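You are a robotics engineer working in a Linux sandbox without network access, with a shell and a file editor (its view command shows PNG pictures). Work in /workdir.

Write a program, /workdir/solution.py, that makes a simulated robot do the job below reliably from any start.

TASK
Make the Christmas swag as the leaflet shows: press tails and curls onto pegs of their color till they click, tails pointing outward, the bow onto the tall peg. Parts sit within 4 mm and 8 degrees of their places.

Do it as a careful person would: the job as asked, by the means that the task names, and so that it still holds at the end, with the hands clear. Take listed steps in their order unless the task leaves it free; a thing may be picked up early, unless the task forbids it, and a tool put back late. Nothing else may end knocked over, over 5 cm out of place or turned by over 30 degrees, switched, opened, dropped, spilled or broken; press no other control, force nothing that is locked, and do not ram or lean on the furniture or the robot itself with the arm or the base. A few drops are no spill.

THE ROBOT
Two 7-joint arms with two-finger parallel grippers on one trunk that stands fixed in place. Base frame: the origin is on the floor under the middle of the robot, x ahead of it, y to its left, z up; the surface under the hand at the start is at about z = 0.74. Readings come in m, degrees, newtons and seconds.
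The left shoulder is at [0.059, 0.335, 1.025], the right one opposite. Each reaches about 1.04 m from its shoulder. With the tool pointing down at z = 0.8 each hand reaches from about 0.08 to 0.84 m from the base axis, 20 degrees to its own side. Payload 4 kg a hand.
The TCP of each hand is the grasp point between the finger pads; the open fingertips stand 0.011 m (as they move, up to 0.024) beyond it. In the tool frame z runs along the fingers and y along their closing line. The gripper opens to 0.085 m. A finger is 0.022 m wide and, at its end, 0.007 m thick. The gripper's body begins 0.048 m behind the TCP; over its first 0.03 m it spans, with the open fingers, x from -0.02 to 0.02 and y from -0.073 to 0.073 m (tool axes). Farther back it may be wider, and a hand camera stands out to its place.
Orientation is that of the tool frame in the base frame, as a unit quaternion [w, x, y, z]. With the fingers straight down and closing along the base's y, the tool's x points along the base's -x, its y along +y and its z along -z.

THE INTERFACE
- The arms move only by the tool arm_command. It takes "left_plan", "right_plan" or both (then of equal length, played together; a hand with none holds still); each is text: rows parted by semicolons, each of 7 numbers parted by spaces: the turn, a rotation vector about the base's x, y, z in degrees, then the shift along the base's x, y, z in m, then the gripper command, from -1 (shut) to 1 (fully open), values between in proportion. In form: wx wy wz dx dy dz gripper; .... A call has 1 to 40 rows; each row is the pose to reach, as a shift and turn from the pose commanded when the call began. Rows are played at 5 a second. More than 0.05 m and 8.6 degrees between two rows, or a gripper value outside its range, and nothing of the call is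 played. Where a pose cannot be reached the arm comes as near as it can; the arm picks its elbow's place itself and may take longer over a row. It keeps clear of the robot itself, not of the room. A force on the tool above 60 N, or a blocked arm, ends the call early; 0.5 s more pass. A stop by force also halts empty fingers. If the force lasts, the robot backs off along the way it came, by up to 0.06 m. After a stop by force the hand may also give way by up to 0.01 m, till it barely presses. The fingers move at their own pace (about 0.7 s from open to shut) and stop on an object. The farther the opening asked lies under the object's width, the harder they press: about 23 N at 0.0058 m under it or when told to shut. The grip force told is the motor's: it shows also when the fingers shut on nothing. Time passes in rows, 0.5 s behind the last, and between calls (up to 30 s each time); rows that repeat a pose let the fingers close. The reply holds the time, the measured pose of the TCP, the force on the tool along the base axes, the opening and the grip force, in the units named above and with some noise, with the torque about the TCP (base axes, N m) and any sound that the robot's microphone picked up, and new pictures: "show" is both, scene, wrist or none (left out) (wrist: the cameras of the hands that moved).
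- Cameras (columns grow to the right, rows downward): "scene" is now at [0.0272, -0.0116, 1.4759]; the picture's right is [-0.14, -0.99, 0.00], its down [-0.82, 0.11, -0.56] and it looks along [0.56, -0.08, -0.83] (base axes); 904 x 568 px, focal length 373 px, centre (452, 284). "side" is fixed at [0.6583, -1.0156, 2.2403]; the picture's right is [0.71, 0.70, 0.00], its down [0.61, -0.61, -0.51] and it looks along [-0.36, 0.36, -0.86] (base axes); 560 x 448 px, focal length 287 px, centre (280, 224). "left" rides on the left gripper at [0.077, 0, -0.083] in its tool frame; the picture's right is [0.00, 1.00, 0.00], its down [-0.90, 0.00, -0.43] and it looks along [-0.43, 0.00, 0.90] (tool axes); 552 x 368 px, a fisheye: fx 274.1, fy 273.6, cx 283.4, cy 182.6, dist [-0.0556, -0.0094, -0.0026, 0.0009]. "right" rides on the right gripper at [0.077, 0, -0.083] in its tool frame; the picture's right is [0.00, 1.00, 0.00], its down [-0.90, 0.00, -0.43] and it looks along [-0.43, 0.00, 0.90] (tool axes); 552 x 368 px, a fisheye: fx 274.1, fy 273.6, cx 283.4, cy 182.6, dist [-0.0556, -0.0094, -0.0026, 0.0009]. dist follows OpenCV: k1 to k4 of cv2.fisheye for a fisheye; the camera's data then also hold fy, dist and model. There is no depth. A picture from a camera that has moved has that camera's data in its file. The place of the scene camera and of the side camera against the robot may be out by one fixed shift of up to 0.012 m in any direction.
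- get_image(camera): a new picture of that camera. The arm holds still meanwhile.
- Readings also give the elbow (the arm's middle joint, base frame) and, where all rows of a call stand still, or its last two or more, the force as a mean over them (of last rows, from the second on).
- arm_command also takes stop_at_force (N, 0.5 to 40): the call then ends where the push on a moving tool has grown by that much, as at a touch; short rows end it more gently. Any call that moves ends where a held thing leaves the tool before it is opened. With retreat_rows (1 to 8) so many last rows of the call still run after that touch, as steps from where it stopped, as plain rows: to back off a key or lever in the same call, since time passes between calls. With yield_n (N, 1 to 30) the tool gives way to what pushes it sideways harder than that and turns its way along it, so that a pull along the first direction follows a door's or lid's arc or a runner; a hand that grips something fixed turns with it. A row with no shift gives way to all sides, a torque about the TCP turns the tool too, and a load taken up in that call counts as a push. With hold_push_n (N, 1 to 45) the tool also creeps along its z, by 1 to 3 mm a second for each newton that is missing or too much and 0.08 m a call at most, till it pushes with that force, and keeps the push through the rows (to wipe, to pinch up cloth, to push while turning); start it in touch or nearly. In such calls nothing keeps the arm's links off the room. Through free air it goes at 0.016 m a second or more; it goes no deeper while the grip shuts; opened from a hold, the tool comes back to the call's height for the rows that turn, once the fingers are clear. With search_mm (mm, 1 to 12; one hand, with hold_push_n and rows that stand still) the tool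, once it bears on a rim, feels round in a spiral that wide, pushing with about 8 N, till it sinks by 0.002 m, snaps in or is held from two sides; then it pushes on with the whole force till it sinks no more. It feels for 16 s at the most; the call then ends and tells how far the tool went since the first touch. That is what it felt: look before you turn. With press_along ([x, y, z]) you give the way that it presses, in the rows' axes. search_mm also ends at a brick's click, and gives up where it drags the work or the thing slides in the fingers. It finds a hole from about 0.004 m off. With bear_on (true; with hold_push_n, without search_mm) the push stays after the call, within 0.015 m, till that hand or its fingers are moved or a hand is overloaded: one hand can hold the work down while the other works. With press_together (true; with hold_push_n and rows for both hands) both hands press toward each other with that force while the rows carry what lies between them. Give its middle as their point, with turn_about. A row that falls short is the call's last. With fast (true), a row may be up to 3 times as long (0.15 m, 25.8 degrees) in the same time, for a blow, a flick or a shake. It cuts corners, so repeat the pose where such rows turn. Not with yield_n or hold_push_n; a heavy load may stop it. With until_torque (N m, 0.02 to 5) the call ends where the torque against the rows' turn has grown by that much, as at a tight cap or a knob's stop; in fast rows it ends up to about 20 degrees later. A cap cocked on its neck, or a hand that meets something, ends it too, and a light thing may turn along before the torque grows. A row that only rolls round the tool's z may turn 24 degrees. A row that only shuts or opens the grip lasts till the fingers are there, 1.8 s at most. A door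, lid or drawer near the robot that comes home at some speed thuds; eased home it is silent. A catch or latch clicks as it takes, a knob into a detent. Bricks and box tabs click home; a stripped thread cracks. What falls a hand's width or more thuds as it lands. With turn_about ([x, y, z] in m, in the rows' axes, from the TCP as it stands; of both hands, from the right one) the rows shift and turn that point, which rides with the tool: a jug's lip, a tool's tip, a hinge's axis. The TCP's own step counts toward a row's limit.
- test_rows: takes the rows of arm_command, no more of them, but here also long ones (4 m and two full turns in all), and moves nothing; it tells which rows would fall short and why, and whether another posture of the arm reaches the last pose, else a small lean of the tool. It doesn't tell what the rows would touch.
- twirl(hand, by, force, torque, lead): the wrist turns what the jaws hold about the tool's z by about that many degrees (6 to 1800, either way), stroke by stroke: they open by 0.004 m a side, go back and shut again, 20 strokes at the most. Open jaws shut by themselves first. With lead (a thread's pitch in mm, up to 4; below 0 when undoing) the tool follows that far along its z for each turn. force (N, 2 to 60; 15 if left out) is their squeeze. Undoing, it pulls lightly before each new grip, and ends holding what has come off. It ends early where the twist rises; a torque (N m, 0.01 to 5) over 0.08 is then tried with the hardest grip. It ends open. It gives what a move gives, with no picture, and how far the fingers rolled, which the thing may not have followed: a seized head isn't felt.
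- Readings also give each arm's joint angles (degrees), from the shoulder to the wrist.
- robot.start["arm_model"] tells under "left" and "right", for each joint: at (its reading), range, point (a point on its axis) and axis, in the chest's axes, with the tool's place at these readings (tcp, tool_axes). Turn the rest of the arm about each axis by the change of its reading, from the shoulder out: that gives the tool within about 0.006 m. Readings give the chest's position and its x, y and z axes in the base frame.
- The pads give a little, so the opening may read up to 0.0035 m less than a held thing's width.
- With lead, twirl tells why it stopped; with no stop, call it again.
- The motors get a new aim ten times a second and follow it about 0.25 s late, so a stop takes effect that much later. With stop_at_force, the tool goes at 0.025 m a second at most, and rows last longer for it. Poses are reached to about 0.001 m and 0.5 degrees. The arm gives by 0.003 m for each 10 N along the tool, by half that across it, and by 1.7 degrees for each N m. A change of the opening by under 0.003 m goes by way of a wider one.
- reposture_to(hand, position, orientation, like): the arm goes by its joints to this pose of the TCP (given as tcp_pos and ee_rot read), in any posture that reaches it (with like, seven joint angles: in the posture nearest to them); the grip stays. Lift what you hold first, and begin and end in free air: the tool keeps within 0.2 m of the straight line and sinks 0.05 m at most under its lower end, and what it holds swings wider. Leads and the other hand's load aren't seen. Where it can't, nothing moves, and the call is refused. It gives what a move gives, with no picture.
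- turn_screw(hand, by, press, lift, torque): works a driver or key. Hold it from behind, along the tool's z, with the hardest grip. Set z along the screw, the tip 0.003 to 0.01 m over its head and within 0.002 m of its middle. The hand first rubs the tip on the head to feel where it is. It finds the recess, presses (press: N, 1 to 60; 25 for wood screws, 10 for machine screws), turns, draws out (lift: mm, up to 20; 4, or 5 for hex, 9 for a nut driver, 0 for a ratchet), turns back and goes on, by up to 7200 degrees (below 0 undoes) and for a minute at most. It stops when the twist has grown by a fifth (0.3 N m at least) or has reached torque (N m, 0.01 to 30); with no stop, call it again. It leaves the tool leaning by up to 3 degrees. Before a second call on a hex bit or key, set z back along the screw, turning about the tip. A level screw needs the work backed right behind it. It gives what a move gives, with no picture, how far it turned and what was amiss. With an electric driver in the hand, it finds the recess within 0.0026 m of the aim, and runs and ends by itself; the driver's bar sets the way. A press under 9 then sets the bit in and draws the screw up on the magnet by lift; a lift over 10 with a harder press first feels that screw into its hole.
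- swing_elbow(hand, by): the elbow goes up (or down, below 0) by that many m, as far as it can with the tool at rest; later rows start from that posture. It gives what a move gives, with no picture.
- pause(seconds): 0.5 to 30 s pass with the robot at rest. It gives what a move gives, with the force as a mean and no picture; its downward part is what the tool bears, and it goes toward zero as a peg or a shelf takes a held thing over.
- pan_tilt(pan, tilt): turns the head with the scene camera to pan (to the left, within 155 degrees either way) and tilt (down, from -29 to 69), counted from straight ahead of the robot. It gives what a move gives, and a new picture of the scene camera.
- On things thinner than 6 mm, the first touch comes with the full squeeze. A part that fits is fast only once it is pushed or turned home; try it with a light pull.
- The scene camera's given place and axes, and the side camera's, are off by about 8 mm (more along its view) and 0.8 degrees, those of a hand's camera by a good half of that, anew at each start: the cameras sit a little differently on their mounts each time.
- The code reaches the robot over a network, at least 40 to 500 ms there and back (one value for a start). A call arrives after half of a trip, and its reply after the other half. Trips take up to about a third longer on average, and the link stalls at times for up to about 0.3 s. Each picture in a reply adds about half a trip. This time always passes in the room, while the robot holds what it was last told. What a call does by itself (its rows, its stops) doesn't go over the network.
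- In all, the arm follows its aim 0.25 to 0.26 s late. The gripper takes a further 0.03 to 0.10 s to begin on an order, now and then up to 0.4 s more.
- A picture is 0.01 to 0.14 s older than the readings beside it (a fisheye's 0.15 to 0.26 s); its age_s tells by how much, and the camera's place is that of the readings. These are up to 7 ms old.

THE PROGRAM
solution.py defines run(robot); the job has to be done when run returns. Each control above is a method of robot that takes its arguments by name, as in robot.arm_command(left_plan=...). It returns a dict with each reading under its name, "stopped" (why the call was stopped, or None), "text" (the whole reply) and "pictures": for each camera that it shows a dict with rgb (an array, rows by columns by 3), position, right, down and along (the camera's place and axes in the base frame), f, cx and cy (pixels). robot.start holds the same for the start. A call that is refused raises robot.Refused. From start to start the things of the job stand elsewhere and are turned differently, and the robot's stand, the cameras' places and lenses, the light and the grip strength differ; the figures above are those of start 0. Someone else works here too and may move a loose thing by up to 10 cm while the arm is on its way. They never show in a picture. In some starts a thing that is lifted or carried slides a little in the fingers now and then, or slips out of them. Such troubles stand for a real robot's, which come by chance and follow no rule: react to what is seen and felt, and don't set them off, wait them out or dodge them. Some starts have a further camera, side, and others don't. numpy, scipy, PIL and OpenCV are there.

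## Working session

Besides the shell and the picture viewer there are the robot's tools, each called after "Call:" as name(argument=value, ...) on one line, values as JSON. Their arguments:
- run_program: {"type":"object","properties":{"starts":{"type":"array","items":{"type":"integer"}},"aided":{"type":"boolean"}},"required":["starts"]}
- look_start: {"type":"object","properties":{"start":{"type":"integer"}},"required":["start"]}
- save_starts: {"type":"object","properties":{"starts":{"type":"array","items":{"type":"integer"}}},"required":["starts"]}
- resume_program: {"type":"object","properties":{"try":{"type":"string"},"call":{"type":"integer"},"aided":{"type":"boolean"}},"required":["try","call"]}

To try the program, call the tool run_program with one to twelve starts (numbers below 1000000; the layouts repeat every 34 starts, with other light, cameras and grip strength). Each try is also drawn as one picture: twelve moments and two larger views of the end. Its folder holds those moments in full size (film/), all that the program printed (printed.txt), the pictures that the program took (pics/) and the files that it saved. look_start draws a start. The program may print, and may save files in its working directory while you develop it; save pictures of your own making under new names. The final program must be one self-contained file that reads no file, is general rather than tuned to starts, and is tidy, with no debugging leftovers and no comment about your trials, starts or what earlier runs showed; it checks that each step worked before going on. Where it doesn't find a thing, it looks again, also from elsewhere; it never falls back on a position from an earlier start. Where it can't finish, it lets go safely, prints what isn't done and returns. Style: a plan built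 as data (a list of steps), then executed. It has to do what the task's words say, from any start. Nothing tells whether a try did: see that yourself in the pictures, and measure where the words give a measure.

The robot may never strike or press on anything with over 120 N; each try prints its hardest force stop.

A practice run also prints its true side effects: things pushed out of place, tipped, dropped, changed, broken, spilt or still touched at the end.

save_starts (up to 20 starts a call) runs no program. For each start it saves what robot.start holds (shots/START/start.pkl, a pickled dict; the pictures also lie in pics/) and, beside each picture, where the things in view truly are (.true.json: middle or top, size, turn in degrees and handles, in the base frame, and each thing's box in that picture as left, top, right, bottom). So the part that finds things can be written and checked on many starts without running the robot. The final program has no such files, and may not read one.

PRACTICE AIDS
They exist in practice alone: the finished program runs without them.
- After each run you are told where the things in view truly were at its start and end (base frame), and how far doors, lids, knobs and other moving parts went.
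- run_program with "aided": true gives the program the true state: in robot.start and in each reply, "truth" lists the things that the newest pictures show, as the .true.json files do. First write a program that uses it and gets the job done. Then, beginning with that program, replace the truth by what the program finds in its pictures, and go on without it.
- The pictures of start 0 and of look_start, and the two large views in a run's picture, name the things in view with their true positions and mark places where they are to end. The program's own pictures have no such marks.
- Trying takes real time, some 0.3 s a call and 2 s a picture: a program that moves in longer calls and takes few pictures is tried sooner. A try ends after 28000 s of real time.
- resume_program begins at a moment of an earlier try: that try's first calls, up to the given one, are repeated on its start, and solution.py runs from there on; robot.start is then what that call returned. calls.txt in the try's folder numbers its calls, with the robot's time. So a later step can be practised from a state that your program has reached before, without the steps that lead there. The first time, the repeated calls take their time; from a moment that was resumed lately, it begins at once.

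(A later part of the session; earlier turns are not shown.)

View /workdir/runs/003_start1/pics/000_scene.png

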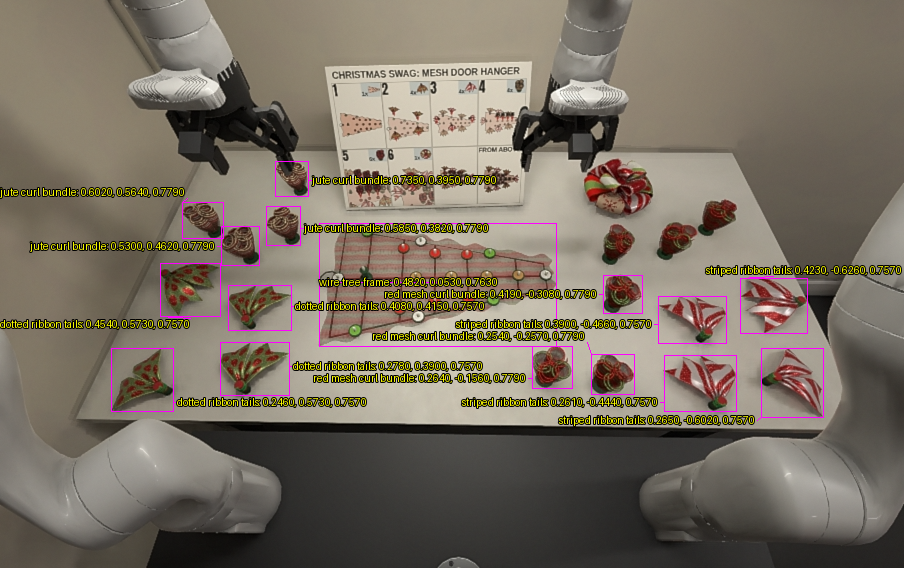

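```bash
cd /workdir; python3 -c "
import json,pickle,glob,numpy as np
from collections import defaultdict
A=defaultdict(list)
for i in range(34):
    d=pickle.load(open(f'shots/{i}/start.pkl','rb'))
    T={}
    for f in glob.glob(f'shots/{i}/pics/*.true.json'):
        for t in json.load(open(f))['things']:
            T[(t['name'],tuple(t['centre']))]=t
    fr=[t for t in T.values() if 'frame' in t['name']]
    print(i,len(T),[ (t['centre'],t['yaw'],t['foot_top_z']) for t in fr],d['head pan, tilt'],np.round(d['pictures']['scene']['position'],2),d['pictures']['scene']['f'],d['pictures']['left']['f'],list(d['pictures']),d['left_tcp_pos'],d['right_tcp_pos'])
    for t in T.values(): A[t['name']].append(t)
for n,l in A.items():
    c=np.array([t['centre'] for t in l]); print(n,len(l),c.min(0),c.max(0),set(tuple(t['size']) for t in l), set(k for t in l for k in t))
"
```

```text
0 16 [([0.518, -0.076, 0.763], -89.0, [0.739, 0.787])] [-7.9, 55.7] [ 0.03 -0.01  1.48] 372.6 274.1 ['scene', 'right', 'left', 'side'] [0.5066, 0.1967, 1.04] [0.5039, -0.2037, 1.0247]
1 16 [([0.482, 0.053, 0.763], -88.0, [0.739, 0.787])] [0.7, 57.9] [0.02 0.   1.47] 407.6 274.1 ['scene', 'right', 'left', 'side'] [0.4565, 0.2949, 1.0722] [0.5221, -0.1491, 1.0199]
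2 16 [([0.419, 0.051, 0.763], 76.0, [0.739, 0.787])] [7.5, 59.3] [0.02 0.01 1.47] 400.8 274.1 ['scene', 'right', 'left', 'side'] [0.4889, 0.2376, 1.0659] [0.4498, -0.0953, 1.0681]
3 16 [([0.475, 0.085, 0.763], -88.0, [0.739, 0.787])] [5.6, 54.8] [0.03 0.01 1.48] 355.7 274.1 ['scene', 'right', 'left', 'side'] [0.4871, 0.2407, 1.0579] [0.4459, -0.1123, 1.067]
4 16 [([0.545, 0.049, 0.763], -90.0, [0.739, 0.787])] [0.2, 53.7] [0.03 0.   1.48] 361.7 274.1 ['scene', 'right', 'left', 'side'] [0.4869, 0.2416, 1.0001] [0.522, -0.1502, 1.0079]
5 16 [([0.414, -0.117, 0.763], 106.0, [0.739, 0.787])] [-5.1, 59.3] [ 0.02 -0.01  1.47] 377.6 274.1 ['scene', 'right', 'left', 'side'] [0.4494, 0.0963, 1.0716] [0.4509, -0.3036, 1.0429]
6 16 [([0.44, 0.029, 0.763], -89.0, [0.739, 0.787])] [-0.1, 54.7] [ 0.03 -0.    1.48] 430.2 274.1 ['scene', 'right', 'left', 'side'] [0.4743, 0.2659, 1.0664] [0.5046, -0.2029, 0.9982]
7 16 [([0.483, 0.114, 0.763], -82.0, [0.739, 0.787])] [8.2, 56.3] [0.03 0.01 1.48] 394.7 274.1 ['scene', 'right', 'left', 'side'] [0.5077, 0.4133, 1.0384] [0.4536, -0.0754, 1.064]
8 16 [([0.469, 0.036, 0.763], -79.0, [0.739, 0.787])] [-2.8, 55.6] [ 0.03 -0.    1.48] 352.2 274.1 ['scene', 'right', 'left', 'side'] [0.4953, 0.2237, 1.0505] [0.4991, -0.2157, 0.9822]
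9 16 [([0.534, 0.027, 0.763], -83.0, [0.739, 0.787])] [-3.4, 56.1] [ 0.03 -0.    1.48] 355.2 274.1 ['scene', 'right', 'left', 'side'] [0.437, 0.1429, 1.0729] [0.5149, -0.1747, 1.0016]
10 16 [([0.447, 0.125, 0.763], -94.0, [0.739, 0.787])] [8.7, 56.4] [0.03 0.01 1.48] 361.3 274.1 ['scene', 'right', 'left', 'side'] [0.5289, 0.369, 1.0573] [0.3757, -0.0215, 1.0727]
11 16 [([0.448, -0.069, 0.763], -89.0, [0.739, 0.787])] [-1.1, 57.4] [ 0.03 -0.    1.47] 438.1 274.1 ['scene', 'right', 'left', 'side'] [0.5114, 0.1839, 1.0349] [0.4998, -0.2138, 1.0311]
12 16 [([0.422, 0.169, 0.763], 81.0, [0.739, 0.787])] [12.9, 56.6] [0.02 0.02 1.47] 370.1 274.1 ['scene', 'right', 'left', 'side'] [0.5201, 0.4448, 1.0639] [0.3754, 0.0241, 0.9839]
13 16 [([0.412, -0.022, 0.763], -84.0, [0.739, 0.787])] [-6.2, 57.8] [ 0.02 -0.01  1.47] 406.6 274.1 ['scene', 'right', 'left', 'side'] [0.5208, 0.1553, 1.0] [0.4316, -0.1587, 1.0791]
14 16 [([0.432, 0.068, 0.763], 82.0, [0.739, 0.787])] [4.6, 56.3] [0.03 0.01 1.48] 433.3 274.1 ['scene', 'right', 'left', 'side'] [0.5057, 0.1995, 1.0137] [0.5088, -0.1903, 1.0468]
15 16 [([0.495, 0.081, 0.763], -89.0, [0.739, 0.787])] [12.5, 56.4] [0.03 0.02 1.48] 416.4 274.1 ['scene', 'right', 'left', 'side'] [0.5087, 0.4412, 1.069] [0.5376, -0.0791, 0.9965]
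16 16 [([0.368, 0.152, 0.763], 109.0, [0.739, 0.787])] [8.5, 60.0] [0.02 0.01 1.47] 438.4 274.1 ['scene', 'right', 'left', 'side'] [0.5205, 0.3499, 1.0301] [0.4513, -0.0885, 1.0607]
17 16 [([0.45, -0.032, 0.763], -89.0, [0.739, 0.787])] [-4.7, 59.4] [ 0.02 -0.01  1.47] 371.5 274.1 ['scene', 'right', 'left', 'side'] [0.5055, 0.1991, 0.9851] [0.4194, -0.1887, 1.0824]
18 16 [([0.475, -0.051, 0.763], -92.0, [0.739, 0.787])] [-5.7, 55.9] [ 0.03 -0.01  1.48] 386.1 274.1 ['scene', 'right', 'left', 'side'] [0.5231, 0.1474, 0.9792] [0.4732, -0.2674, 1.0363]
19 16 [([0.505, 0.001, 0.763], -90.0, [0.739, 0.787])] [-0.7, 54.8] [ 0.03 -0.    1.48] 456.7 274.1 ['scene', 'right', 'left', 'side'] [0.4817, 0.2516, 1.0456] [0.5179, -0.1646, 1.0152]
20 16 [([0.478, 0.003, 0.763], -93.0, [0.739, 0.787])] [-0.3, 55.6] [ 0.03 -0.    1.48] 391.9 274.1 ['scene', 'right', 'left', 'side'] [0.4914, 0.2318, 1.0508] [0.4487, -0.1003, 1.07]
21 16 [([0.533, 0.149, 0.763], -92.0, [0.739, 0.787])] [5.3, 54.2] [0.03 0.01 1.48] 386.4 274.1 ['scene', 'right', 'left', 'side'] [0.4567, 0.2948, 1.0492] [0.5318, -0.1124, 0.9992]
22 16 [([0.434, 0.099, 0.763], 95.0, [0.739, 0.787])] [11.4, 59.0] [0.02 0.02 1.47] 349.1 274.1 ['scene', 'right', 'left', 'side'] [0.4279, 0.3355, 1.0815] [0.4453, -0.1149, 1.0653]
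23 16 [([0.415, 0.158, 0.763], -84.0, [0.739, 0.787])] [6.5, 59.1] [0.02 0.01 1.47] 395.7 274.1 ['scene', 'right', 'left', 'side'] [0.4702, 0.2727, 1.0364] [0.5311, -0.1145, 1.0141]
24 16 [([0.493, 0.022, 0.763], -90.0, [0.739, 0.787])] [0.6, 53.4] [0.03 0.   1.48] 351.3 274.1 ['scene', 'right', 'left', 'side'] [0.4992, 0.2149, 0.9791] [0.4369, -0.1434, 1.0619]
25 16 [([0.495, -0.051, 0.763], -90.0, [0.739, 0.787])] [-5.7, 57.0] [ 0.03 -0.01  1.47] 343.6 274.1 ['scene', 'right', 'left', 'side'] [0.5271, 0.1322, 0.999] [0.4813, -0.2527, 1.0488]
26 16 [([0.503, 0.159, 0.763], -89.0, [0.739, 0.787])] [11.2, 57.4] [0.02 0.02 1.47] 418.8 274.1 ['scene', 'right', 'left', 'side'] [0.5008, 0.3581, 1.0073] [0.3736, -0.0441, 1.0364]
27 16 [([0.487, 0.072, 0.763], -90.0, [0.739, 0.787])] [2.3, 56.2] [0.03 0.   1.48] 411.1 274.1 ['scene', 'right', 'left', 'side'] [0.525, 0.3426, 0.9821] [0.524, -0.1431, 0.9911]
28 16 [([0.474, 0.013, 0.763], -90.0, [0.739, 0.787])] [-1.1, 56.7] [ 0.03 -0.    1.47] 370.0 274.1 ['scene', 'right', 'left', 'side'] [0.4891, 0.2372, 1.0194] [0.5231, -0.1461, 0.9819]
29 16 [([0.517, -0.067, 0.763], -89.0, [0.739, 0.787])] [-3.3, 59.2] [ 0.02 -0.    1.47] 433.3 274.1 ['scene', 'right', 'left', 'side'] [0.4382, 0.1393, 1.0646] [0.5344, -0.3279, 0.9858]
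30 16 [([0.446, 0.025, 0.763], -92.0, [0.739, 0.787])] [1.1, 56.0] [0.03 0.   1.48] 348.2 274.1 ['scene', 'right', 'left', 'side'] [0.4762, 0.2616, 1.0732] [0.4431, -0.1233, 1.0742]
31 16 [([0.422, 0.018, 0.763], -94.0, [0.739, 0.787])] [1.7, 56.8] [0.03 0.   1.47] 455.5 274.1 ['scene', 'right', 'left', 'side'] [0.4244, 0.1769, 1.0725] [0.4699, -0.2733, 1.0696]
32 16 [([0.48, 0.046, 0.763], -83.0, [0.739, 0.787])] [-2.0, 55.2] [ 0.03 -0.    1.48] 393.3 274.1 ['scene', 'right', 'left', 'side'] [0.4962, 0.2206, 0.9956] [0.5111, -0.1849, 1.0149]
33 16 [([0.435, 0.03, 0.763], 90.0, [0.739, 0.787])] [0.3, 54.7] [0.03 0.   1.48] 374.8 274.1 ['scene', 'right', 'left', 'side'] [0.4298, 0.1633, 1.0561] [0.4844, -0.2465, 1.0164]
wire tree frame 34 [ 0.368 -0.117  0.763] [0.545 0.169 0.763] {(0.497, 0.305, 0.048)} {'tilt', 'name', 'size', 'yaw', 'box', 'centre', 'foot_top_z'}
dotted ribbon tails 136 [0.223 0.273 0.757] [0.765 0.772 0.757] {(0.102, 0.127, 0.034)} {'tilt', 'name', 'size', 'yaw', 'box', 'centre', 'foot_top_z'}
striped ribbon tails 136 [ 0.239 -0.703  0.757] [ 0.645 -0.212  0.757] {(0.102, 0.127, 0.034)} {'tilt', 'name', 'size', 'yaw', 'box', 'centre', 'foot_top_z'}
jute curl bundle 136 [0.289 0.071 0.779] [0.919 0.734 0.779] {(0.052, 0.052, 0.078)} {'tilt', 'name', 'size', 'yaw', 'box', 'centre', 'foot_top_z'}
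red mesh curl bundle 102 [ 0.254 -0.701  0.779] [ 0.899 -0.097  0.779] {(0.052, 0.052, 0.078)} {'tilt', 'name', 'size', 'yaw', 'box', 'centre', 'foot_top_z'}
```

```bash
cd /workdir; cat > geo.py <<'E'
import numpy as np, cv2
def project(cam, P):
    P=np.asarray(P,float); d=P-np.asarray(cam['position'])
    x=d@np.asarray(cam['right']); y=d@np.asarray(cam['down']); z=d@np.asarray(cam['along'])
    if cam.get('model')=='fisheye':
        r=np.hypot(x,y)+1e-12; t=np.arctan2(r,z); k=cam['dist']; t2=t*t
        td=t*(1+t2*(k[0]+t2*(k[1]+t2*(k[2]+t2*k[3]))))
        return np.stack([cam['cx']+cam['f']*td*x/r, cam['cy']+cam['fy']*td*y/r],-1)
    return np.stack([cam['cx']+cam['f']*x/z, cam['cy']+cam['f']*y/z],-1)
def ortho(cam,z,x0,x1,y0,y1,res):
    xs=np.arange(x1,x0,-res); ys=np.arange(y1,y0,-res)
    X,Y=np.meshgrid(xs,ys,indexing='ij')
    uv=project(cam,np.stack([X,Y,np.full_like(X,z)],-1)).astype(np.float32)
    return cv2.remap(cam['rgb'],uv[...,0],uv[...,1],cv2.INTER_CUBIC)
E
python3 -c "
import pickle,cv2,numpy as np,geo
O=[]
for i in range(34):
    d=pickle.load(open(f'shots/{i}/start.pkl','rb'))
    o=geo.ortho(d['pictures']['scene'],0.76,0.1,1.1,-0.9,0.9,0.003)[...,::-1].copy()
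    cv2.putText(o,str(i),(5,20),0,0.7,(0,255,255),2);O.append(o)
O+= [O[0]*0]*2
cv2.imwrite('v/a.png',np.vstack([np.hstack(O[i:i+3]) for i in range(0,18,3)]))
cv2.imwrite('v/b.png',np.vstack([np.hstack(O[i:i+3]) for i in range(18,36,3)]))
"
```

```text
(no output)
```

View /workdir/v/a.png

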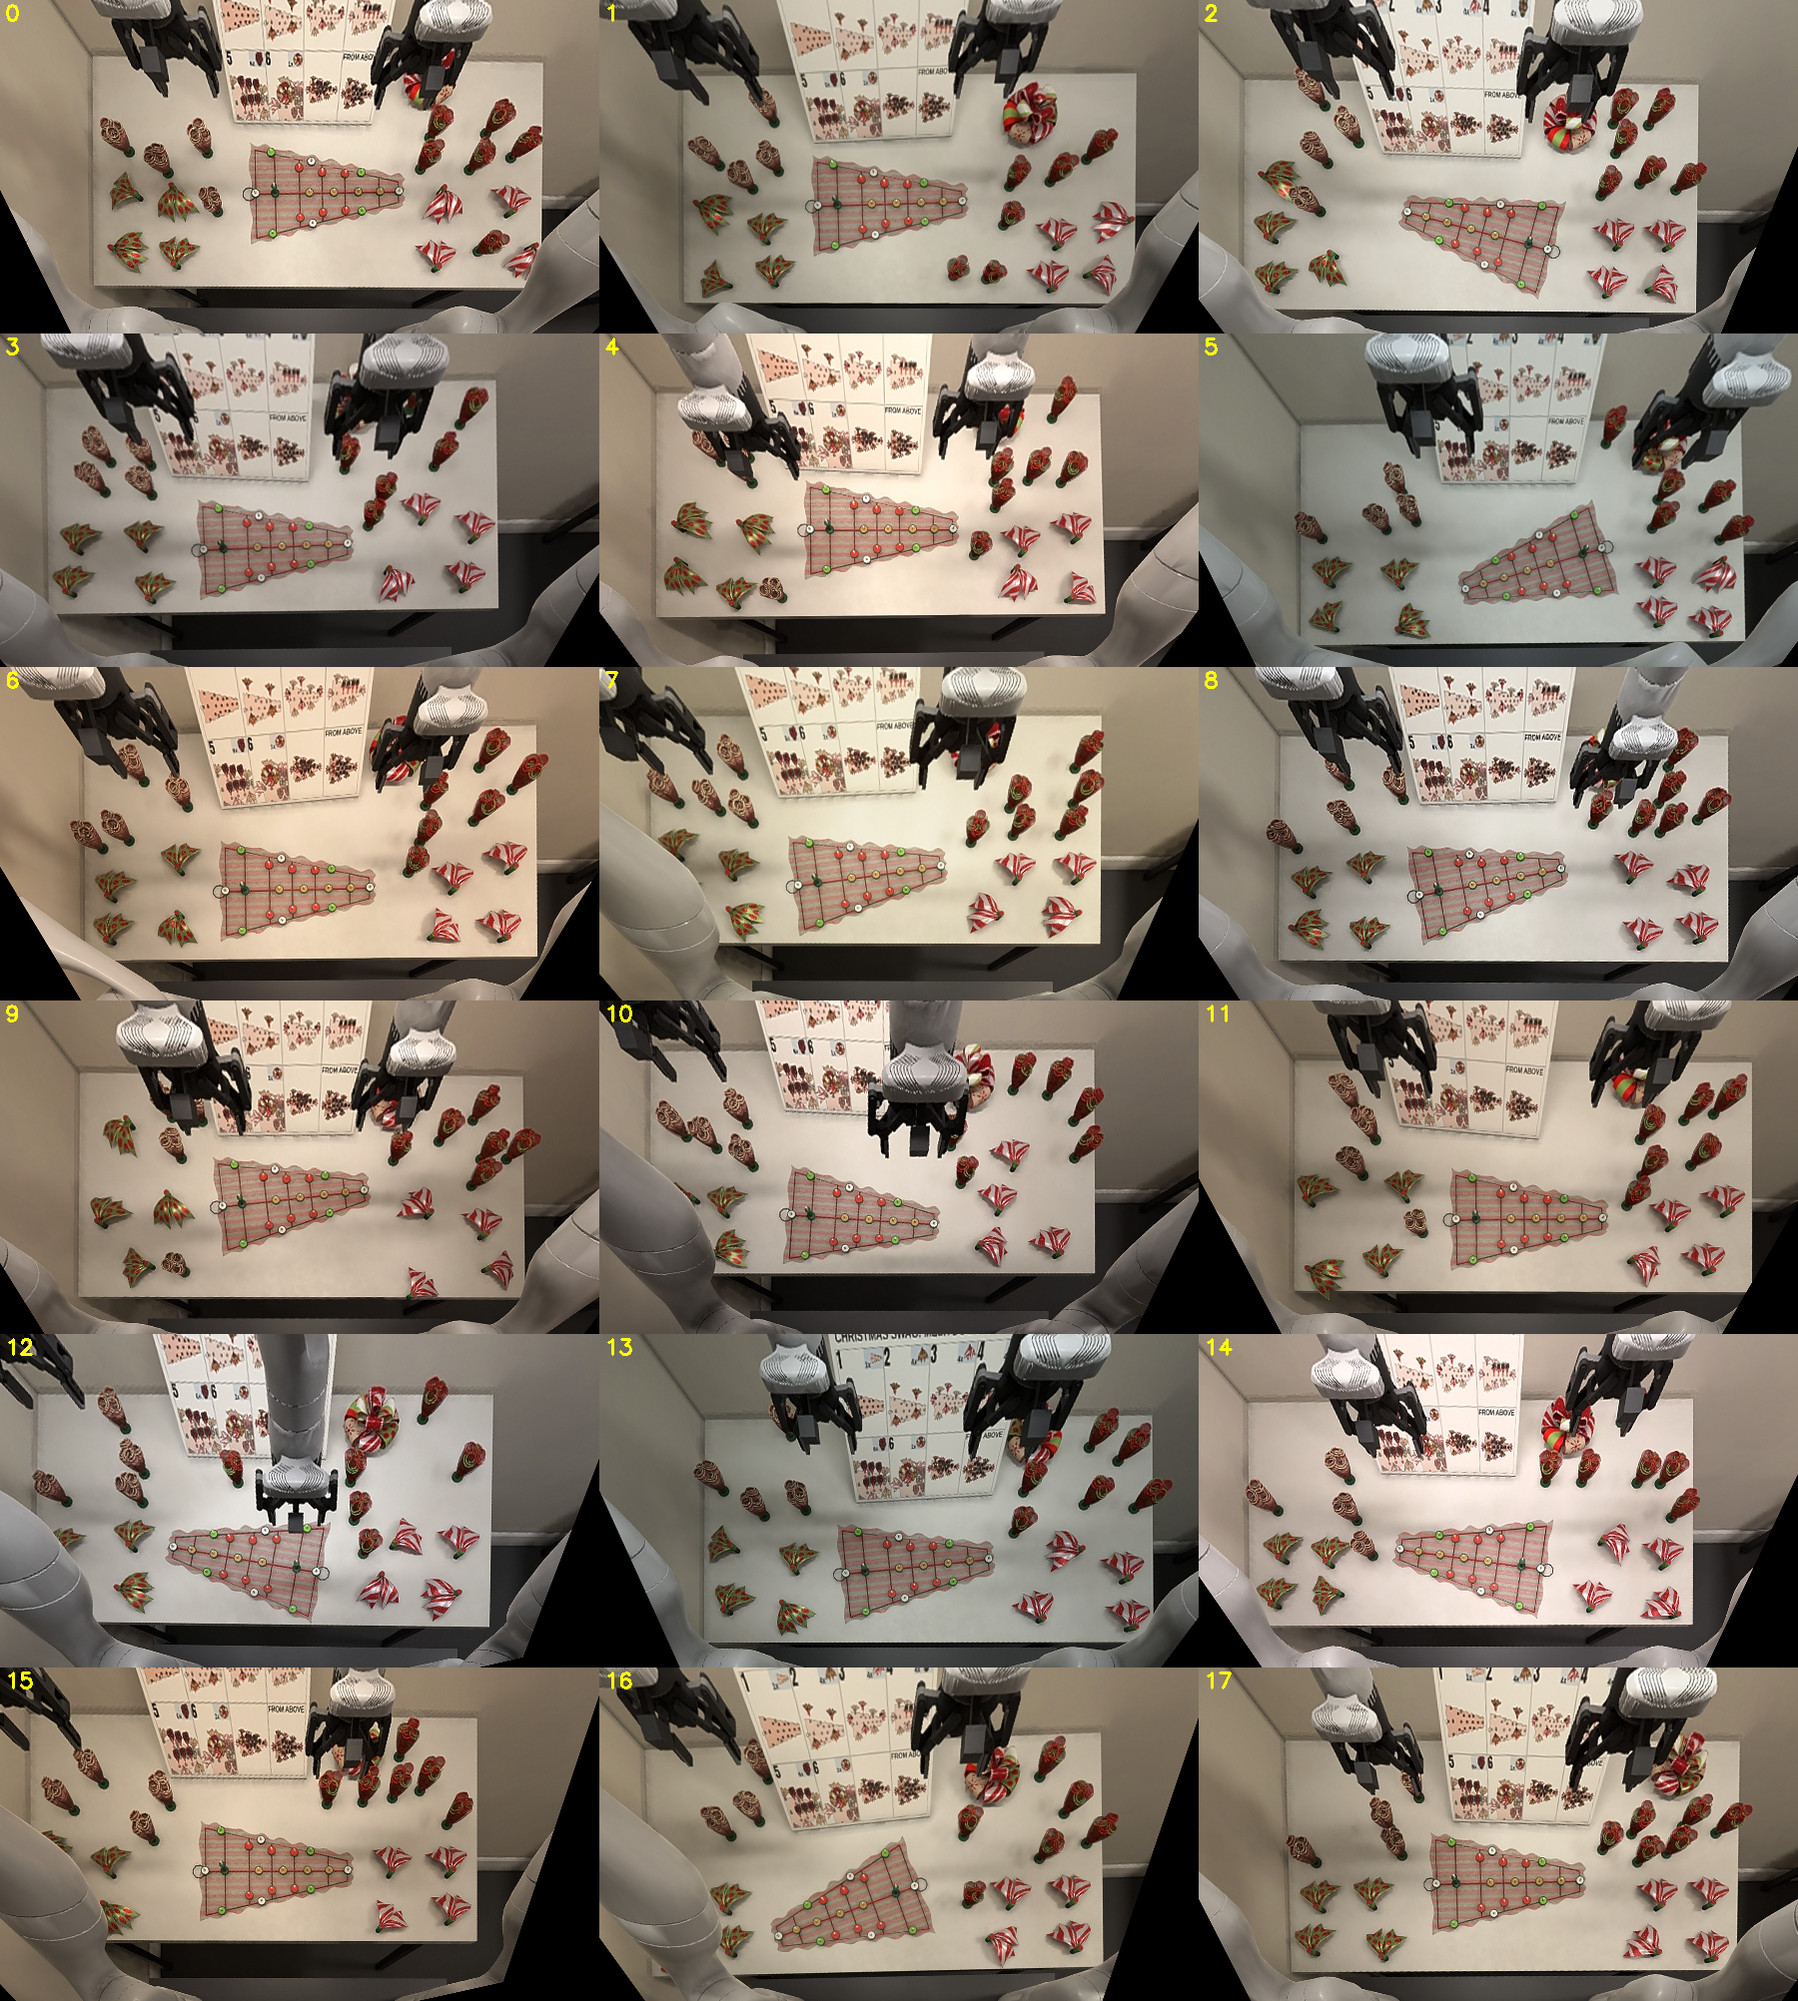

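View /workdir/v/b.png

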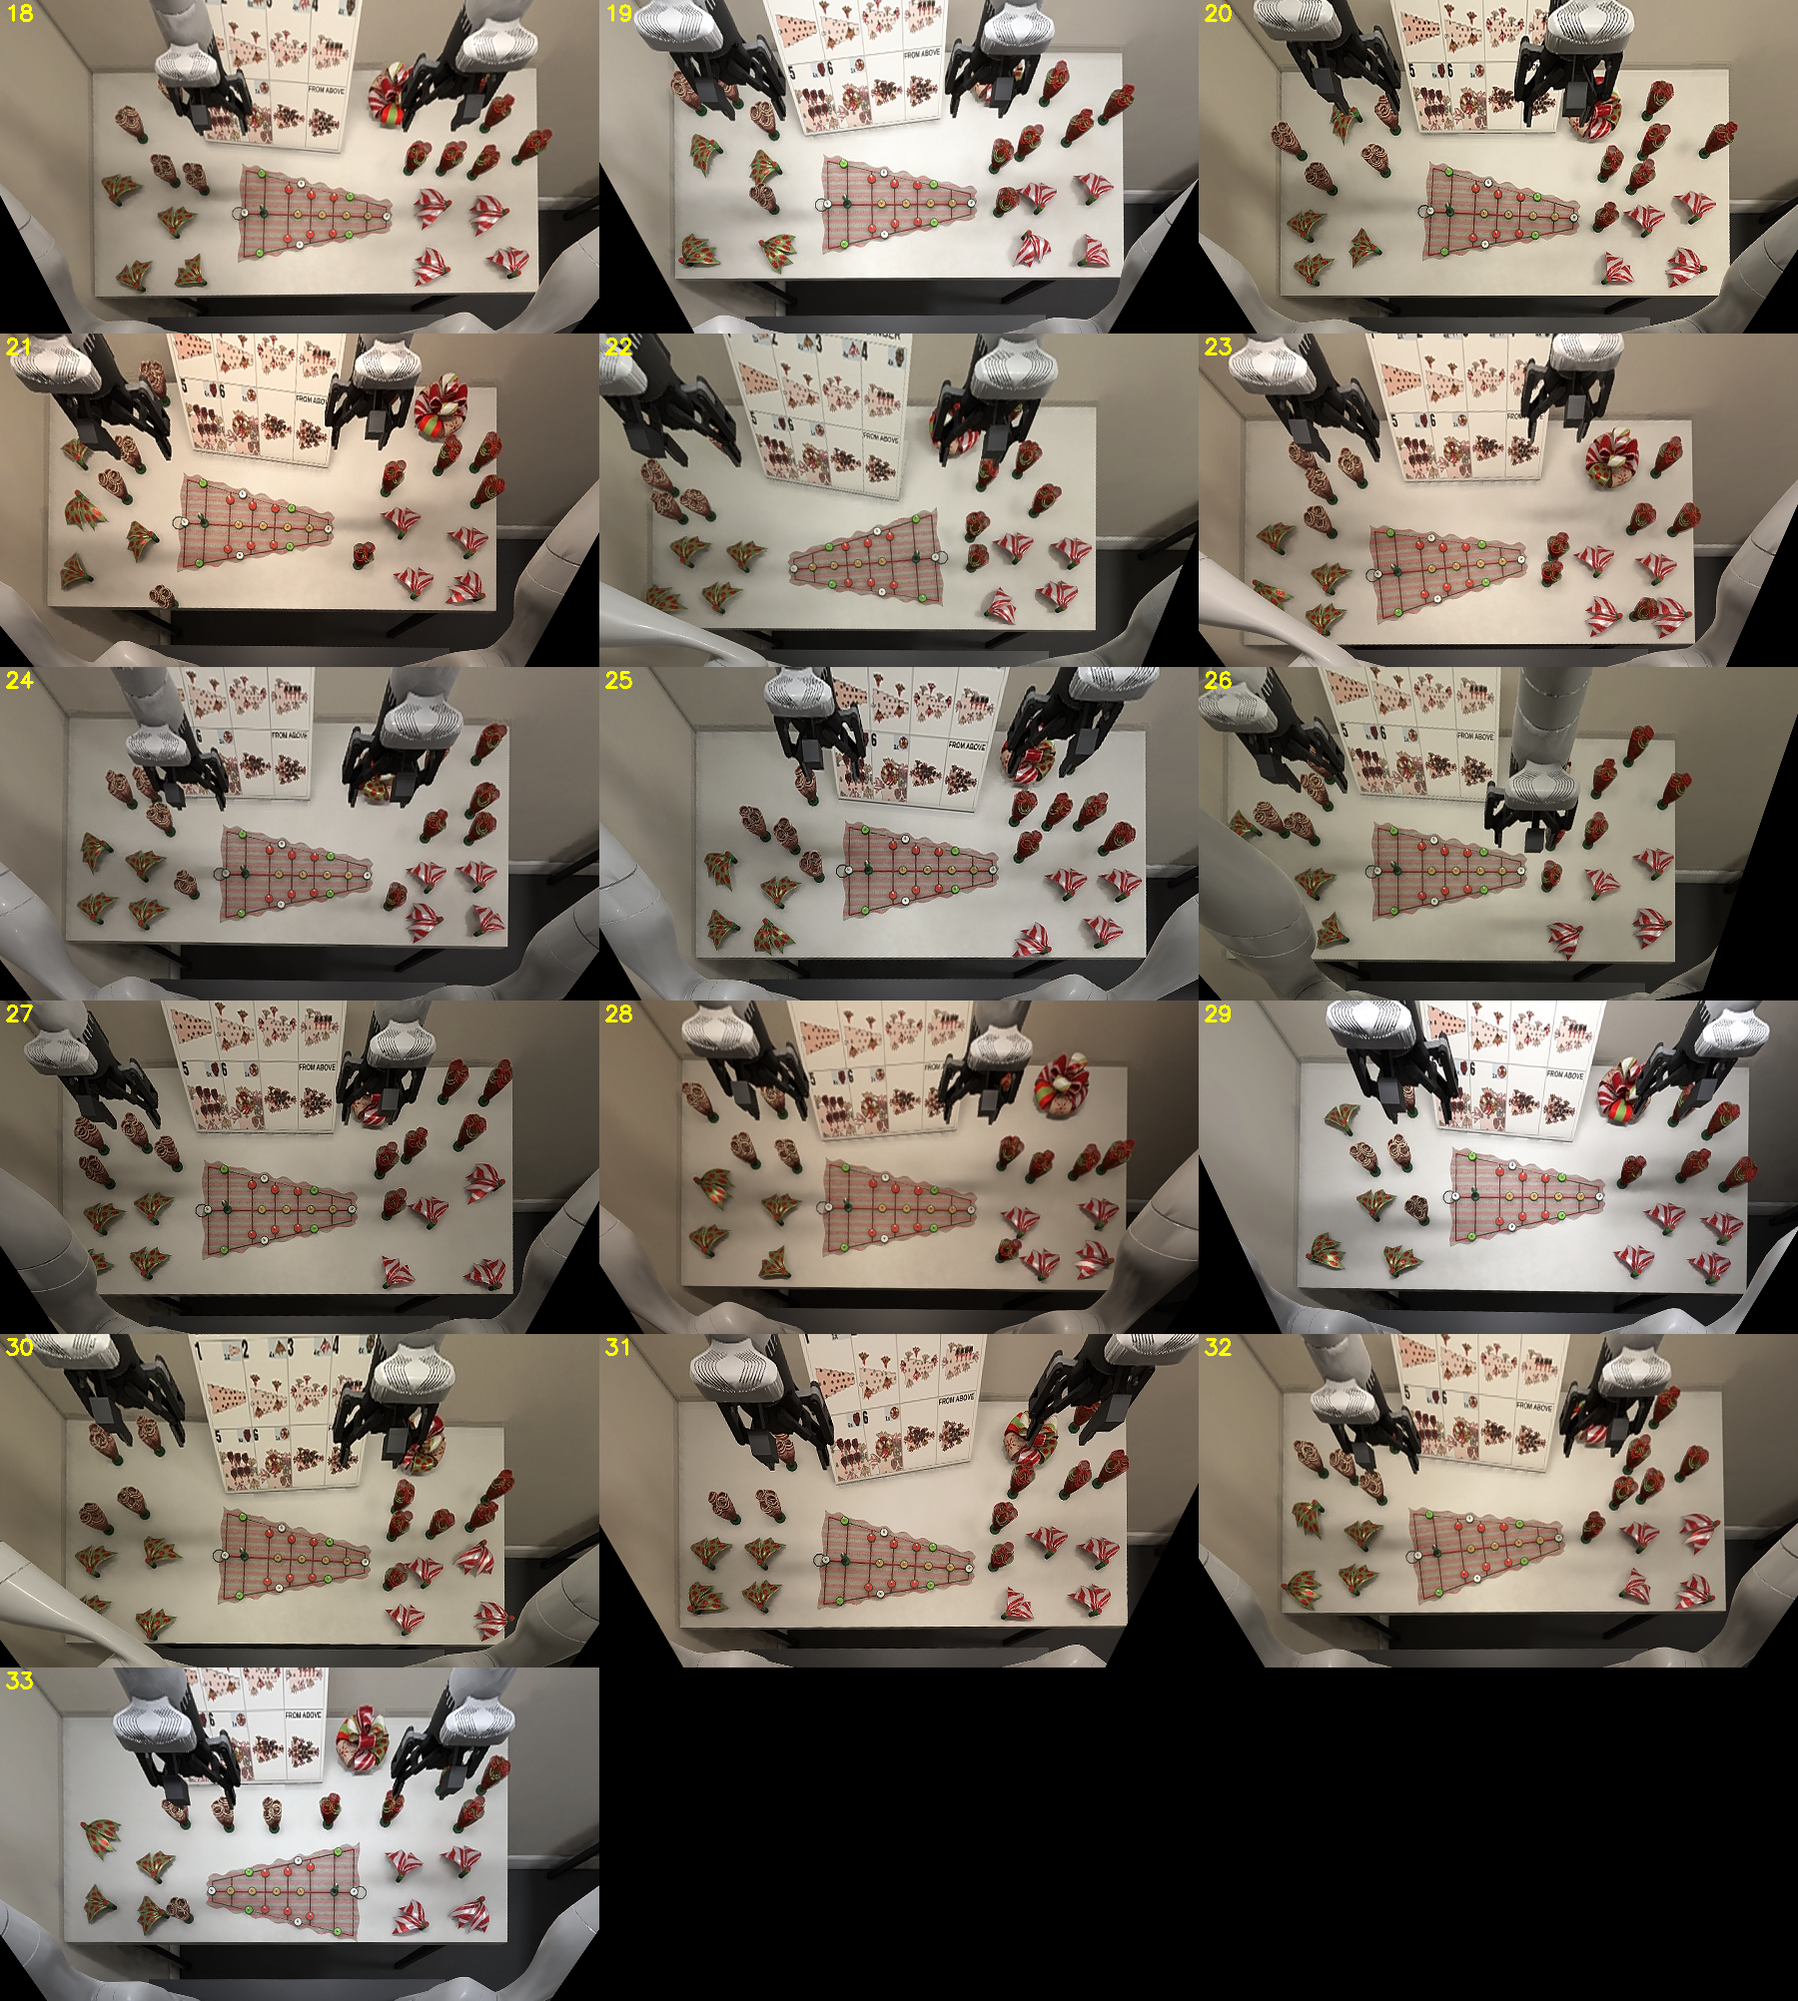

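```bash
cd /workdir; mkdir -p ex; cat > ex/base.py <<'E'
import numpy as np, cv2, pickle
from scipy.spatial.transform import Rotation as Rot

DOWN = np.array([[-1.,0,0],[0,1,0],[0,0,-1]])
CAM_P = np.array([0.077,0,-0.083])
def rz(d): return Rot.from_euler('z',d,degrees=True).as_matrix()
def ry(d): return Rot.from_euler('y',d,degrees=True).as_matrix()
def rx(d): return Rot.from_euler('x',d,degrees=True).as_matrix()
class B:
    def __init__(s,robot):
        s.r=robot; s.last=dict(robot.start); s.g={h:float(np.clip(robot.start[h+'_grip_width']/0.0425-1,-1,1)) for h in('left','right')}; s.log=[]
    def pose(s,h):
        q=s.last[h+'_ee_rot']
        return np.array(s.last[h+'_tcp_pos'],float), Rot.from_quat([q[1],q[2],q[3],q[0]]).as_matrix()
    def upd(s,r,tag=''):
        s.last.update(r)
        d=dict(r); d['tag']=tag; s.log.append(d)
        return r
    def rows(s,h,p,R,g,step=0.04):
        p0,R0=s.pose(h)
        w=Rot.from_matrix(R@R0.T).as_rotvec(degrees=True); d=np.array(p)-p0
        n=int(max(1,np.ceil(np.linalg.norm(d)/step),np.ceil(np.linalg.norm(w)/8)))
        return [list(w*i/n)+list(d*i/n)+[g] for i in range(1,n+1)]
    def go(s,h,p=None,R=None,g=None,step=0.04,hold=0,tag='',**kw):
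        p0,R0=s.pose(h)
        if p is None:p=p0
        if R is None:R=R0
        if g is not None:s.g[h]=g
        rows=s.rows(h,p,R,s.g[h],step); rows+=[rows[-1]]*hold
        return s.raw(h,rows,tag=tag,**kw)
    def raw(s,h,rows,tag='',**kw):
        t=';'.join(' '.join('%.5f'%v for v in r) for r in rows)
        r=s.upd(s.r.arm_command(**{h+'_plan':t},**kw),tag)
        s.say(h,r,tag)
        return r
    def say(s,h,r,tag):
        extra=[l for l in r['text'].split('\n') if not l.startswith(('left_','right_','chest','head','clock'))]
        print(tag,h,'t',r['clock'],r[h+'_tcp_pos'],r[h+'_ee_rot'],'F',r[h+'_contact_force'],'T',r[h+'_ft_torque'],'w',r[h+'_grip_width'],r[h+'_gripper_force'],'J',r[h+'_joint angles'],r['stopped'],extra)
    def pic(s,c,tag=''):
        return s.upd(s.r.get_image(camera=c),tag)['pictures'][c]
    def look(s,h,target,dist,yaw,pitch,tag=''):
        R=rz(yaw)@ry(-pitch)@DOWN
        al=R@np.array([-0.431,0,0.902])
        p=np.array(target)-al*dist-R@CAM_P
        s.go(h,p,R,tag=tag)
        return s.pic(h,tag)
    def save(s,n='log.pkl'):
        pickle.dump(s.log,open(n,'wb'))
E
cat > ex/e1.py <<'E'
def run(robot):
    b=B(robot)
    try:
        b.go('left',[0.40,0.42,1.1],DOWN)
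        b.go('right',[0.40,-0.35,1.1],DOWN)
        b.pic('scene','scene')
        b.look('right',[0.77,-0.02,0.87],0.33,0,45,'leaflet all')
        for y in (0.13,0.03,-0.07,-0.17):
            b.look('right',[0.75,y,0.82],0.17,0,35,'leaflet low')
        for y in (-0.17,-0.07,0.03,0.13):
            b.look('right',[0.79,y,0.93],0.17,0,45,'leaflet up')
        b.go('right',[0.55,-0.1,1.0],DOWN)
        b.look('right',[0.52,-0.1,0.745],0.17,0,0,'pegs')
        b.look('right',[0.52,0.09,0.76],0.16,0,30,'tall peg')
        b.look('right',[0.52,-0.14,0.745],0.15,0,30,'peg')
        b.go('right',[0.45,-0.3,0.95],DOWN)
        b.look('right',[0.326,-0.424,0.76],0.18,0,0,'tail')
        b.look('right',[0.30,-0.424,0.76],0.17,-60,30,'tail side')
        b.go('right',[0.45,-0.4,0.97],DOWN)
        b.look('right',[0.595,-0.378,0.78],0.2,0,0,'curl')
        b.look('right',[0.595,-0.378,0.78],0.2,-30,35,'curl side')
        b.go('right',[0.6,-0.35,1.0],DOWN)
        b.look('right',[0.79,-0.36,0.79],0.25,0,0,'bow')
        b.look('right',[0.79,-0.36,0.79],0.25,-20,20,'bow side')
    finally:
        b.save()
E
cat ex/base.py ex/e1.py > solution.py
```

```text
(no output)
```

Call:
run_program(starts=[0], aided=true)

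```text
start 0: the program ran to its end; ended at 53 s after 43 calls; force stops 0; side effects: none; picture: runs/004_start0/film.png
truly, at the start (base frame, m): wire tree frame middle [0.518, -0.076, 0.763], turned -89.0 degrees; dotted ribbon tails middle [0.33, 0.364, 0.757], turned -6.0 degrees; dotted ribbon tails middle [0.332, 0.509, 0.757], turned -93.0 degrees; dotted ribbon tails middle [0.475, 0.369, 0.757], turned -174.0 degrees; dotted ribbon tails middle [0.51, 0.524, 0.757], turned 71.0 degrees; striped ribbon tails middle [0.326, -0.424, 0.757], turned -4.0 degrees; striped ribbon tails middle [0.307, -0.703, 0.757], turned 168.0 degrees; striped ribbon tails middle [0.476, -0.442, 0.757], turned -171.0 degrees; striped ribbon tails middle [0.496, -0.653, 0.757], turned -9.0 degrees; jute curl bundle middle [0.459, 0.248, 0.779], turned -154.0 degrees; jute curl bundle middle [0.638, 0.279, 0.779], turned -62.0 degrees; jute curl bundle middle [0.576, 0.399, 0.779], turned 96.0 degrees; jute curl bundle middle [0.639, 0.518, 0.779], turned -8.0 degrees; red mesh curl bundle middle [0.595, -0.378, 0.779], turned -108.0 degrees; red mesh curl bundle middle [0.594, -0.53, 0.779], turned -19.0 degrees; red mesh curl bundle middle [0.343, -0.559, 0.779], turned -136.0 degrees
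truly, at the end (base frame, m): wire tree frame middle [0.518, -0.076, 0.763], turned -89.0 degrees; dotted ribbon tails middle [0.33, 0.364, 0.757], turned -6.0 degrees; dotted ribbon tails middle [0.332, 0.509, 0.757], turned -93.0 degrees; dotted ribbon tails middle [0.475, 0.369, 0.757], turned -174.0 degrees; dotted ribbon tails middle [0.51, 0.524, 0.757], turned 71.0 degrees; striped ribbon tails middle [0.326, -0.424, 0.757], turned -4.0 degrees; striped ribbon tails middle [0.307, -0.703, 0.757], turned 168.0 degrees; striped ribbon tails middle [0.476, -0.442, 0.757], turned -171.0 degrees; striped ribbon tails middle [0.496, -0.653, 0.757], turned -9.0 degrees; jute curl bundle middle [0.459, 0.248, 0.779], turned -154.0 degrees; jute curl bundle middle [0.638, 0.279, 0.779], turned -62.0 degrees; jute curl bundle middle [0.576, 0.399, 0.779], turned 96.0 degrees; jute curl bundle middle [0.639, 0.518, 0.779], turned -8.0 degrees; red mesh curl bundle middle [0.595, -0.378, 0.779], turned -108.0 degrees; red mesh curl bundle middle [0.594, -0.53, 0.779], turned -19.0 degrees; red mesh curl bundle middle [0.343, -0.559, 0.779], turned -136.0 degrees
851 0.0 J [15.0, 39.9, -25.3, 124.8, 106.5, 32.3, 47.3] None ["right joints allow a turn about the tool's z of: [230.0, -200.0]"]
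 right t 33.6 [0.4492, -0.2993, 0.9512] [0.002, -0.002, 1.0, 0.003] F [-0.4, -0.4, -0.1] T [0.01, -0.01, -0.02] w 0.0851 0.0 J [-42.6, 36.1, -73.2, 103.6, 37.1, 68.9, 138.3] None ["right joints allow a turn about the tool's z of: [360.0, -70.0]"]
tail right t 36.1 [0.3269, -0.4255, 0.8397] [0.0, 0.003, 1.0, -0.003] F [1.1, -0.1, -0.8] T [0.0, 0.03, 0.0] w 0.0851 0.0 J [-68.1, 37.7, -69.3, 131.5, 52.4, 46.9, 141.7] None ["right joints allow a turn about the tool's z of: [360.0, -70.0]"]
tail side right t 39.0 [0.3108, -0.4139, 0.8327] [0.091, 0.205, 0.973, -0.056] F [-0.9, 0.0, 0.3] T [-0.01, 0.01, 0.02] w 0.0851 0.0 J [-65.3, 47.1, -85.7, 145.0, 77.8, 59.5, 79.3] None ['right hand out of reach, approached as far as the arm can: row 4 (row 4: joint 4 at its end (1 is at the shoulder); short by 0.004 m and 3.0 degrees)', "right joints allow a turn about the tool's z of: [270.0, -100.0]"]
 right t 40.7 [0.4488, -0.3998, 0.971] [-0.002, 0.001, 1.0, 0.003] F [-0.4, 0.5, 0.0] T [0.03, 0.0, -0.01] w 0.0851 0.1 J [-57.9, 55.4, -98.6, 100.1, 54.2, 91.1, 134.7] None ["right joints allow a turn about the tool's z of: [360.0, -50.0]"]
curl right t 42.5 [0.5856, -0.378, 0.8769] [0.001, -0.003, 1.0, -0.003] F [0.4, -0.3, 0.3] T [0.01, -0.01, 0.04] w 0.0851 0.0 J [-39.6, 67.0, -83.7, 82.2, 66.6, 87.5, 139.5] None ["right joints allow a turn about the tool's z of: [360.0, -40.0]"]
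curl side right t 44.8 [0.5405, -0.3465, 0.8547] [0.29, 0.248, 0.921, -0.078] F [0.2, -0.3, 0.1] T [0.04, 0.01, 0.03] w 0.0851 0.1 J [-27.1, 44.5, -58.1, 124.9, 98.9, 59.4, 53.3] None ["right joints allow a turn about the tool's z of: [230.0, -120.0]"]
 right t 47.3 [0.6, -0.3498, 1.0001] [0.002, -0.002, 1.0, 0.004] F [-0.5, 0.3, 0.1] T [0.01, 0.0, 0.0] w 0.0851 0.1 J [-33.0, 53.9, -78.9, 67.2, 52.5, 94.5, 148.0] None ["right joints allow a turn about the tool's z of: [360.0, -30.0]"]
bow right t 50.6 [0.759, -0.3597, 0.9313] [0.0, 0.002, 1.0, -0.003] F [0.6, 0.7, 0.5] T [-0.1, 0.01, -0.02] w 0.0851 0.1 J [-5.3, 74.9, -105.4, 9.8, 103.0, 107.5, 175.3] None ["right joints allow a turn about the tool's z of: [350.0, 0.0]"]
bow side right t 52.6 [0.717, -0.334, 0.914] [0.172, 0.172, 0.969, -0.03] F [0.0, 0.4, -0.1] T [0.0, -0.02, -0.03] w 0.0851 0.1 J [-26.6, 79.0, -103.7, 73.6, 101.9, 98.3, 114.5] None ["right joints allow a turn about the tool's z of: [290.0, -60.0]"]
```

```bash
cd /workdir; ls runs/004_start0 runs/004_start0/pics | head -80; head -c 2500 runs/004_start0/printed.txt; head -5 runs/004_start0/calls.txt; cat > mont.py <<'E'
import sys,cv2,numpy as np,pickle
def mont(ims,cols,scale=1,out='v/a.png',labels=None):
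    h=max(i.shape[0] for i in ims); w=max(i.shape[1] for i in ims)
    T=[]
    for k,i in enumerate(ims):
        t=np.zeros((h,w,3),np.uint8); t[:i.shape[0],:i.shape[1]]=i
        t=cv2.resize(t,None,fx=scale,fy=scale,interpolation=cv2.INTER_CUBIC if scale>=1 else cv2.INTER_AREA)
        if labels: cv2.putText(t,str(labels[k]),(3,14),0,0.5,(0,255,255),1)
        T.append(t)
    while len(T)%cols: T.append(T[0]*0)
    cv2.imwrite(out,np.vstack([np.hstack(T[i:i+cols]) for i in range(0,len(T),cols)]))
def pics(run):
    L=pickle.load(open(run+'/log.pkl','rb'))
    return [(d['tag'],c,p,d) for d in L for c,p in (d.get('pictures') or {}).items()]
E
python3 -c "
from mont import *
P=pics('runs/004_start0')
print([p[0] for p in P])
I=[p[2]['rgb'][::-1,::-1,::-1] for p in P]
mont(I[2:10],2,1.6,'v/a.png')
mont([p[2]['rgb'][...,::-1] for p in P[10:]]+[I[1]],2,1.5,'v/b.png')
"
```

```text
runs/004_start0:
calls.txt
film
film.png
log.pkl
pics
printed.txt
solution.py

runs/004_start0/pics:
000_left.json
000_left.png
000_right.json
000_right.png
000_scene.json
000_scene.png
000_side.json
000_side.png
003_scene.json
003_scene.png
005_right.json
005_right.png
008_right.json
008_right.png
010_right.json
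010_right.png
012_right.json
012_right.png
014_right.json
014_right.png
017_right.json
017_right.png
019_right.json
019_right.png
021_right.json
021_right.png
024_right.json
024_right.png
027_right.json
027_right.png
030_right.json
030_right.png
032_right.json
032_right.png
036_right.json
036_right.png
038_right.json
038_right.png
042_right.json
042_right.png
044_right.json
044_right.png
048_right.json
048_right.png
050_right.json
050_right.png
 left t 2.4 [0.3999, 0.4197, 1.0991] [0.002, 0.001, 1.0, -0.001] F [-0.5, -0.2, 0.9] T [0.02, -0.04, -0.01] w 0.085 0.1 J [-73.0, 17.9, -77.0, 89.7, 17.4, 86.0, 175.6] None ["left joints allow a turn about the tool's z of: [40.0, -360.0]"]
 right t 4.1 [0.3987, -0.3499, 1.0993] [0.001, 0.001, 1.0, 0.001] F [0.2, 0.6, 0.2] T [-0.01, 0.0, 0.02] w 0.0851 0.0 J [-53.4, 8.5, -57.2, 91.6, 7.1, 83.8, 175.7] None ["right joints allow a turn about the tool's z of: [350.0, 0.0]"]
leaflet all right t 7.7 [0.5724, -0.0216, 0.977] [0.38, 0.001, 0.925, -0.002] F [-0.4, 0.3, -0.6] T [-0.01, -0.03, 0.01] w 0.0851 0.0 J [22.2, 31.5, -35.3, 102.8, 80.4, 50.0, 74.4] None ["right joints allow a turn about the tool's z of: [250.0, -100.0]"]
leaflet low right t 10.3 [0.714, 0.1314, 0.8809] [0.302, -0.001, 0.953, 0.001] F [-0.1, 0.2, 0.1] T [-0.04, 0.02, -0.02] w 0.0851 0.0 J [32.2, 64.6, -36.4, 47.7, 68.0, 60.5, 107.7] None ["right joints allow a turn about the tool's z of: [330.0, -70.0]"]
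leaflet low right t 11.6 [0.7122, 0.0307, 0.8804] [0.302, -0.002, 0.953, 0.002] F [-0.4, 0.7, 0.3] T [-0.05, -0.02, -0.03] w 0.0851 0.1 J [20.2, 55.9, -36.4, 69.3, 71.5, 51.1, 101.1] None ["right joints allow a turn about the tool's z of: [350.0, -70.0]"]
leaflet low right t 13.6 [0.7133, -0.0694, 0.8785] [0.3, 0.002, 0.954, 0.0] F [-0.7, -0.4, 0.2] T [-0.01, 0.02, 0.01] w 0.0851 0.2 J [9.1, 50.4, -36.4, 82.3, 74.2, 43.5, 99.6] None ["right joints allow a turn about the tool's z of: [360.0, -70.0]"]
leaflet low right t 15.0 [0.7129, -0.1708, 0.8794] [0.3, 0.001, 0.954, -0.002] F [-0.3, -1.6, -0.9] T [0.09, -0.03, 0.06] w 0.0851 0.1 J [-2.4, 45.8, -35.3, 91.6, 76.0, 34.9, 102.3] None ["right joints allow a turn about the tool's z of: [360.0, -70.0]"]
leaflet up right t 17.0 [0.743, -0.1696, 0.9817] [0.382, 0.0, 0.924, 0.0] F [-0.2, -0.8, -0.2] T [0.01, -0.01, 0.04] w 0.0851 0.0 J [-3.4, 38.8, -37.0, 89.7, 78.6, 35.1, 101.7] None ["right joints allow a turn about the tool's z of: [360.0, -70.0]"]
leaflet up right t 19.1 [0.7419, -0.0711, 0.982] [0.384, -0.001, 0.923, 0.0] F [-0.5, 1.0, -0.5] T [0.02, 0.03, -0.01] w 0.0851 0.0 J [9.4, 43.0, -35.7, 81.3, 77.5, 43.6, 98.8] None ["right joints allow a turn about the tool's z of: [360.0, -70.0]"]
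leaflet up right t 20.6 [0.7429, 0.0296, 0.9825] [0.382, 0.0, 0.924, -0.001] F [0.2, 0.1, -0.4] T [-0.01, -0.08, 0.0] w 0.0851 0.0 J [20.9, 50.2, -36.6, 66.7, 75.7, 53.5, 101.2] None ["right joints allow a turn about the tool's z of: [350.0, -70.0]"]
leafl1 2.4 s arm_command
2 4.1 s arm_command
3 4.1 s get_image
4 7.7 s arm_command
5 7.7 s get_image
['scene', 'leaflet all', 'leaflet low', 'leaflet low', 'leaflet low', 'leaflet low', 'leaflet up', 'leaflet up', 'leaflet up', 'leaflet up', 'pegs', 'tall peg', 'peg', 'tail', 'tail side', 'curl', 'curl side', 'bow', 'bow side']
```

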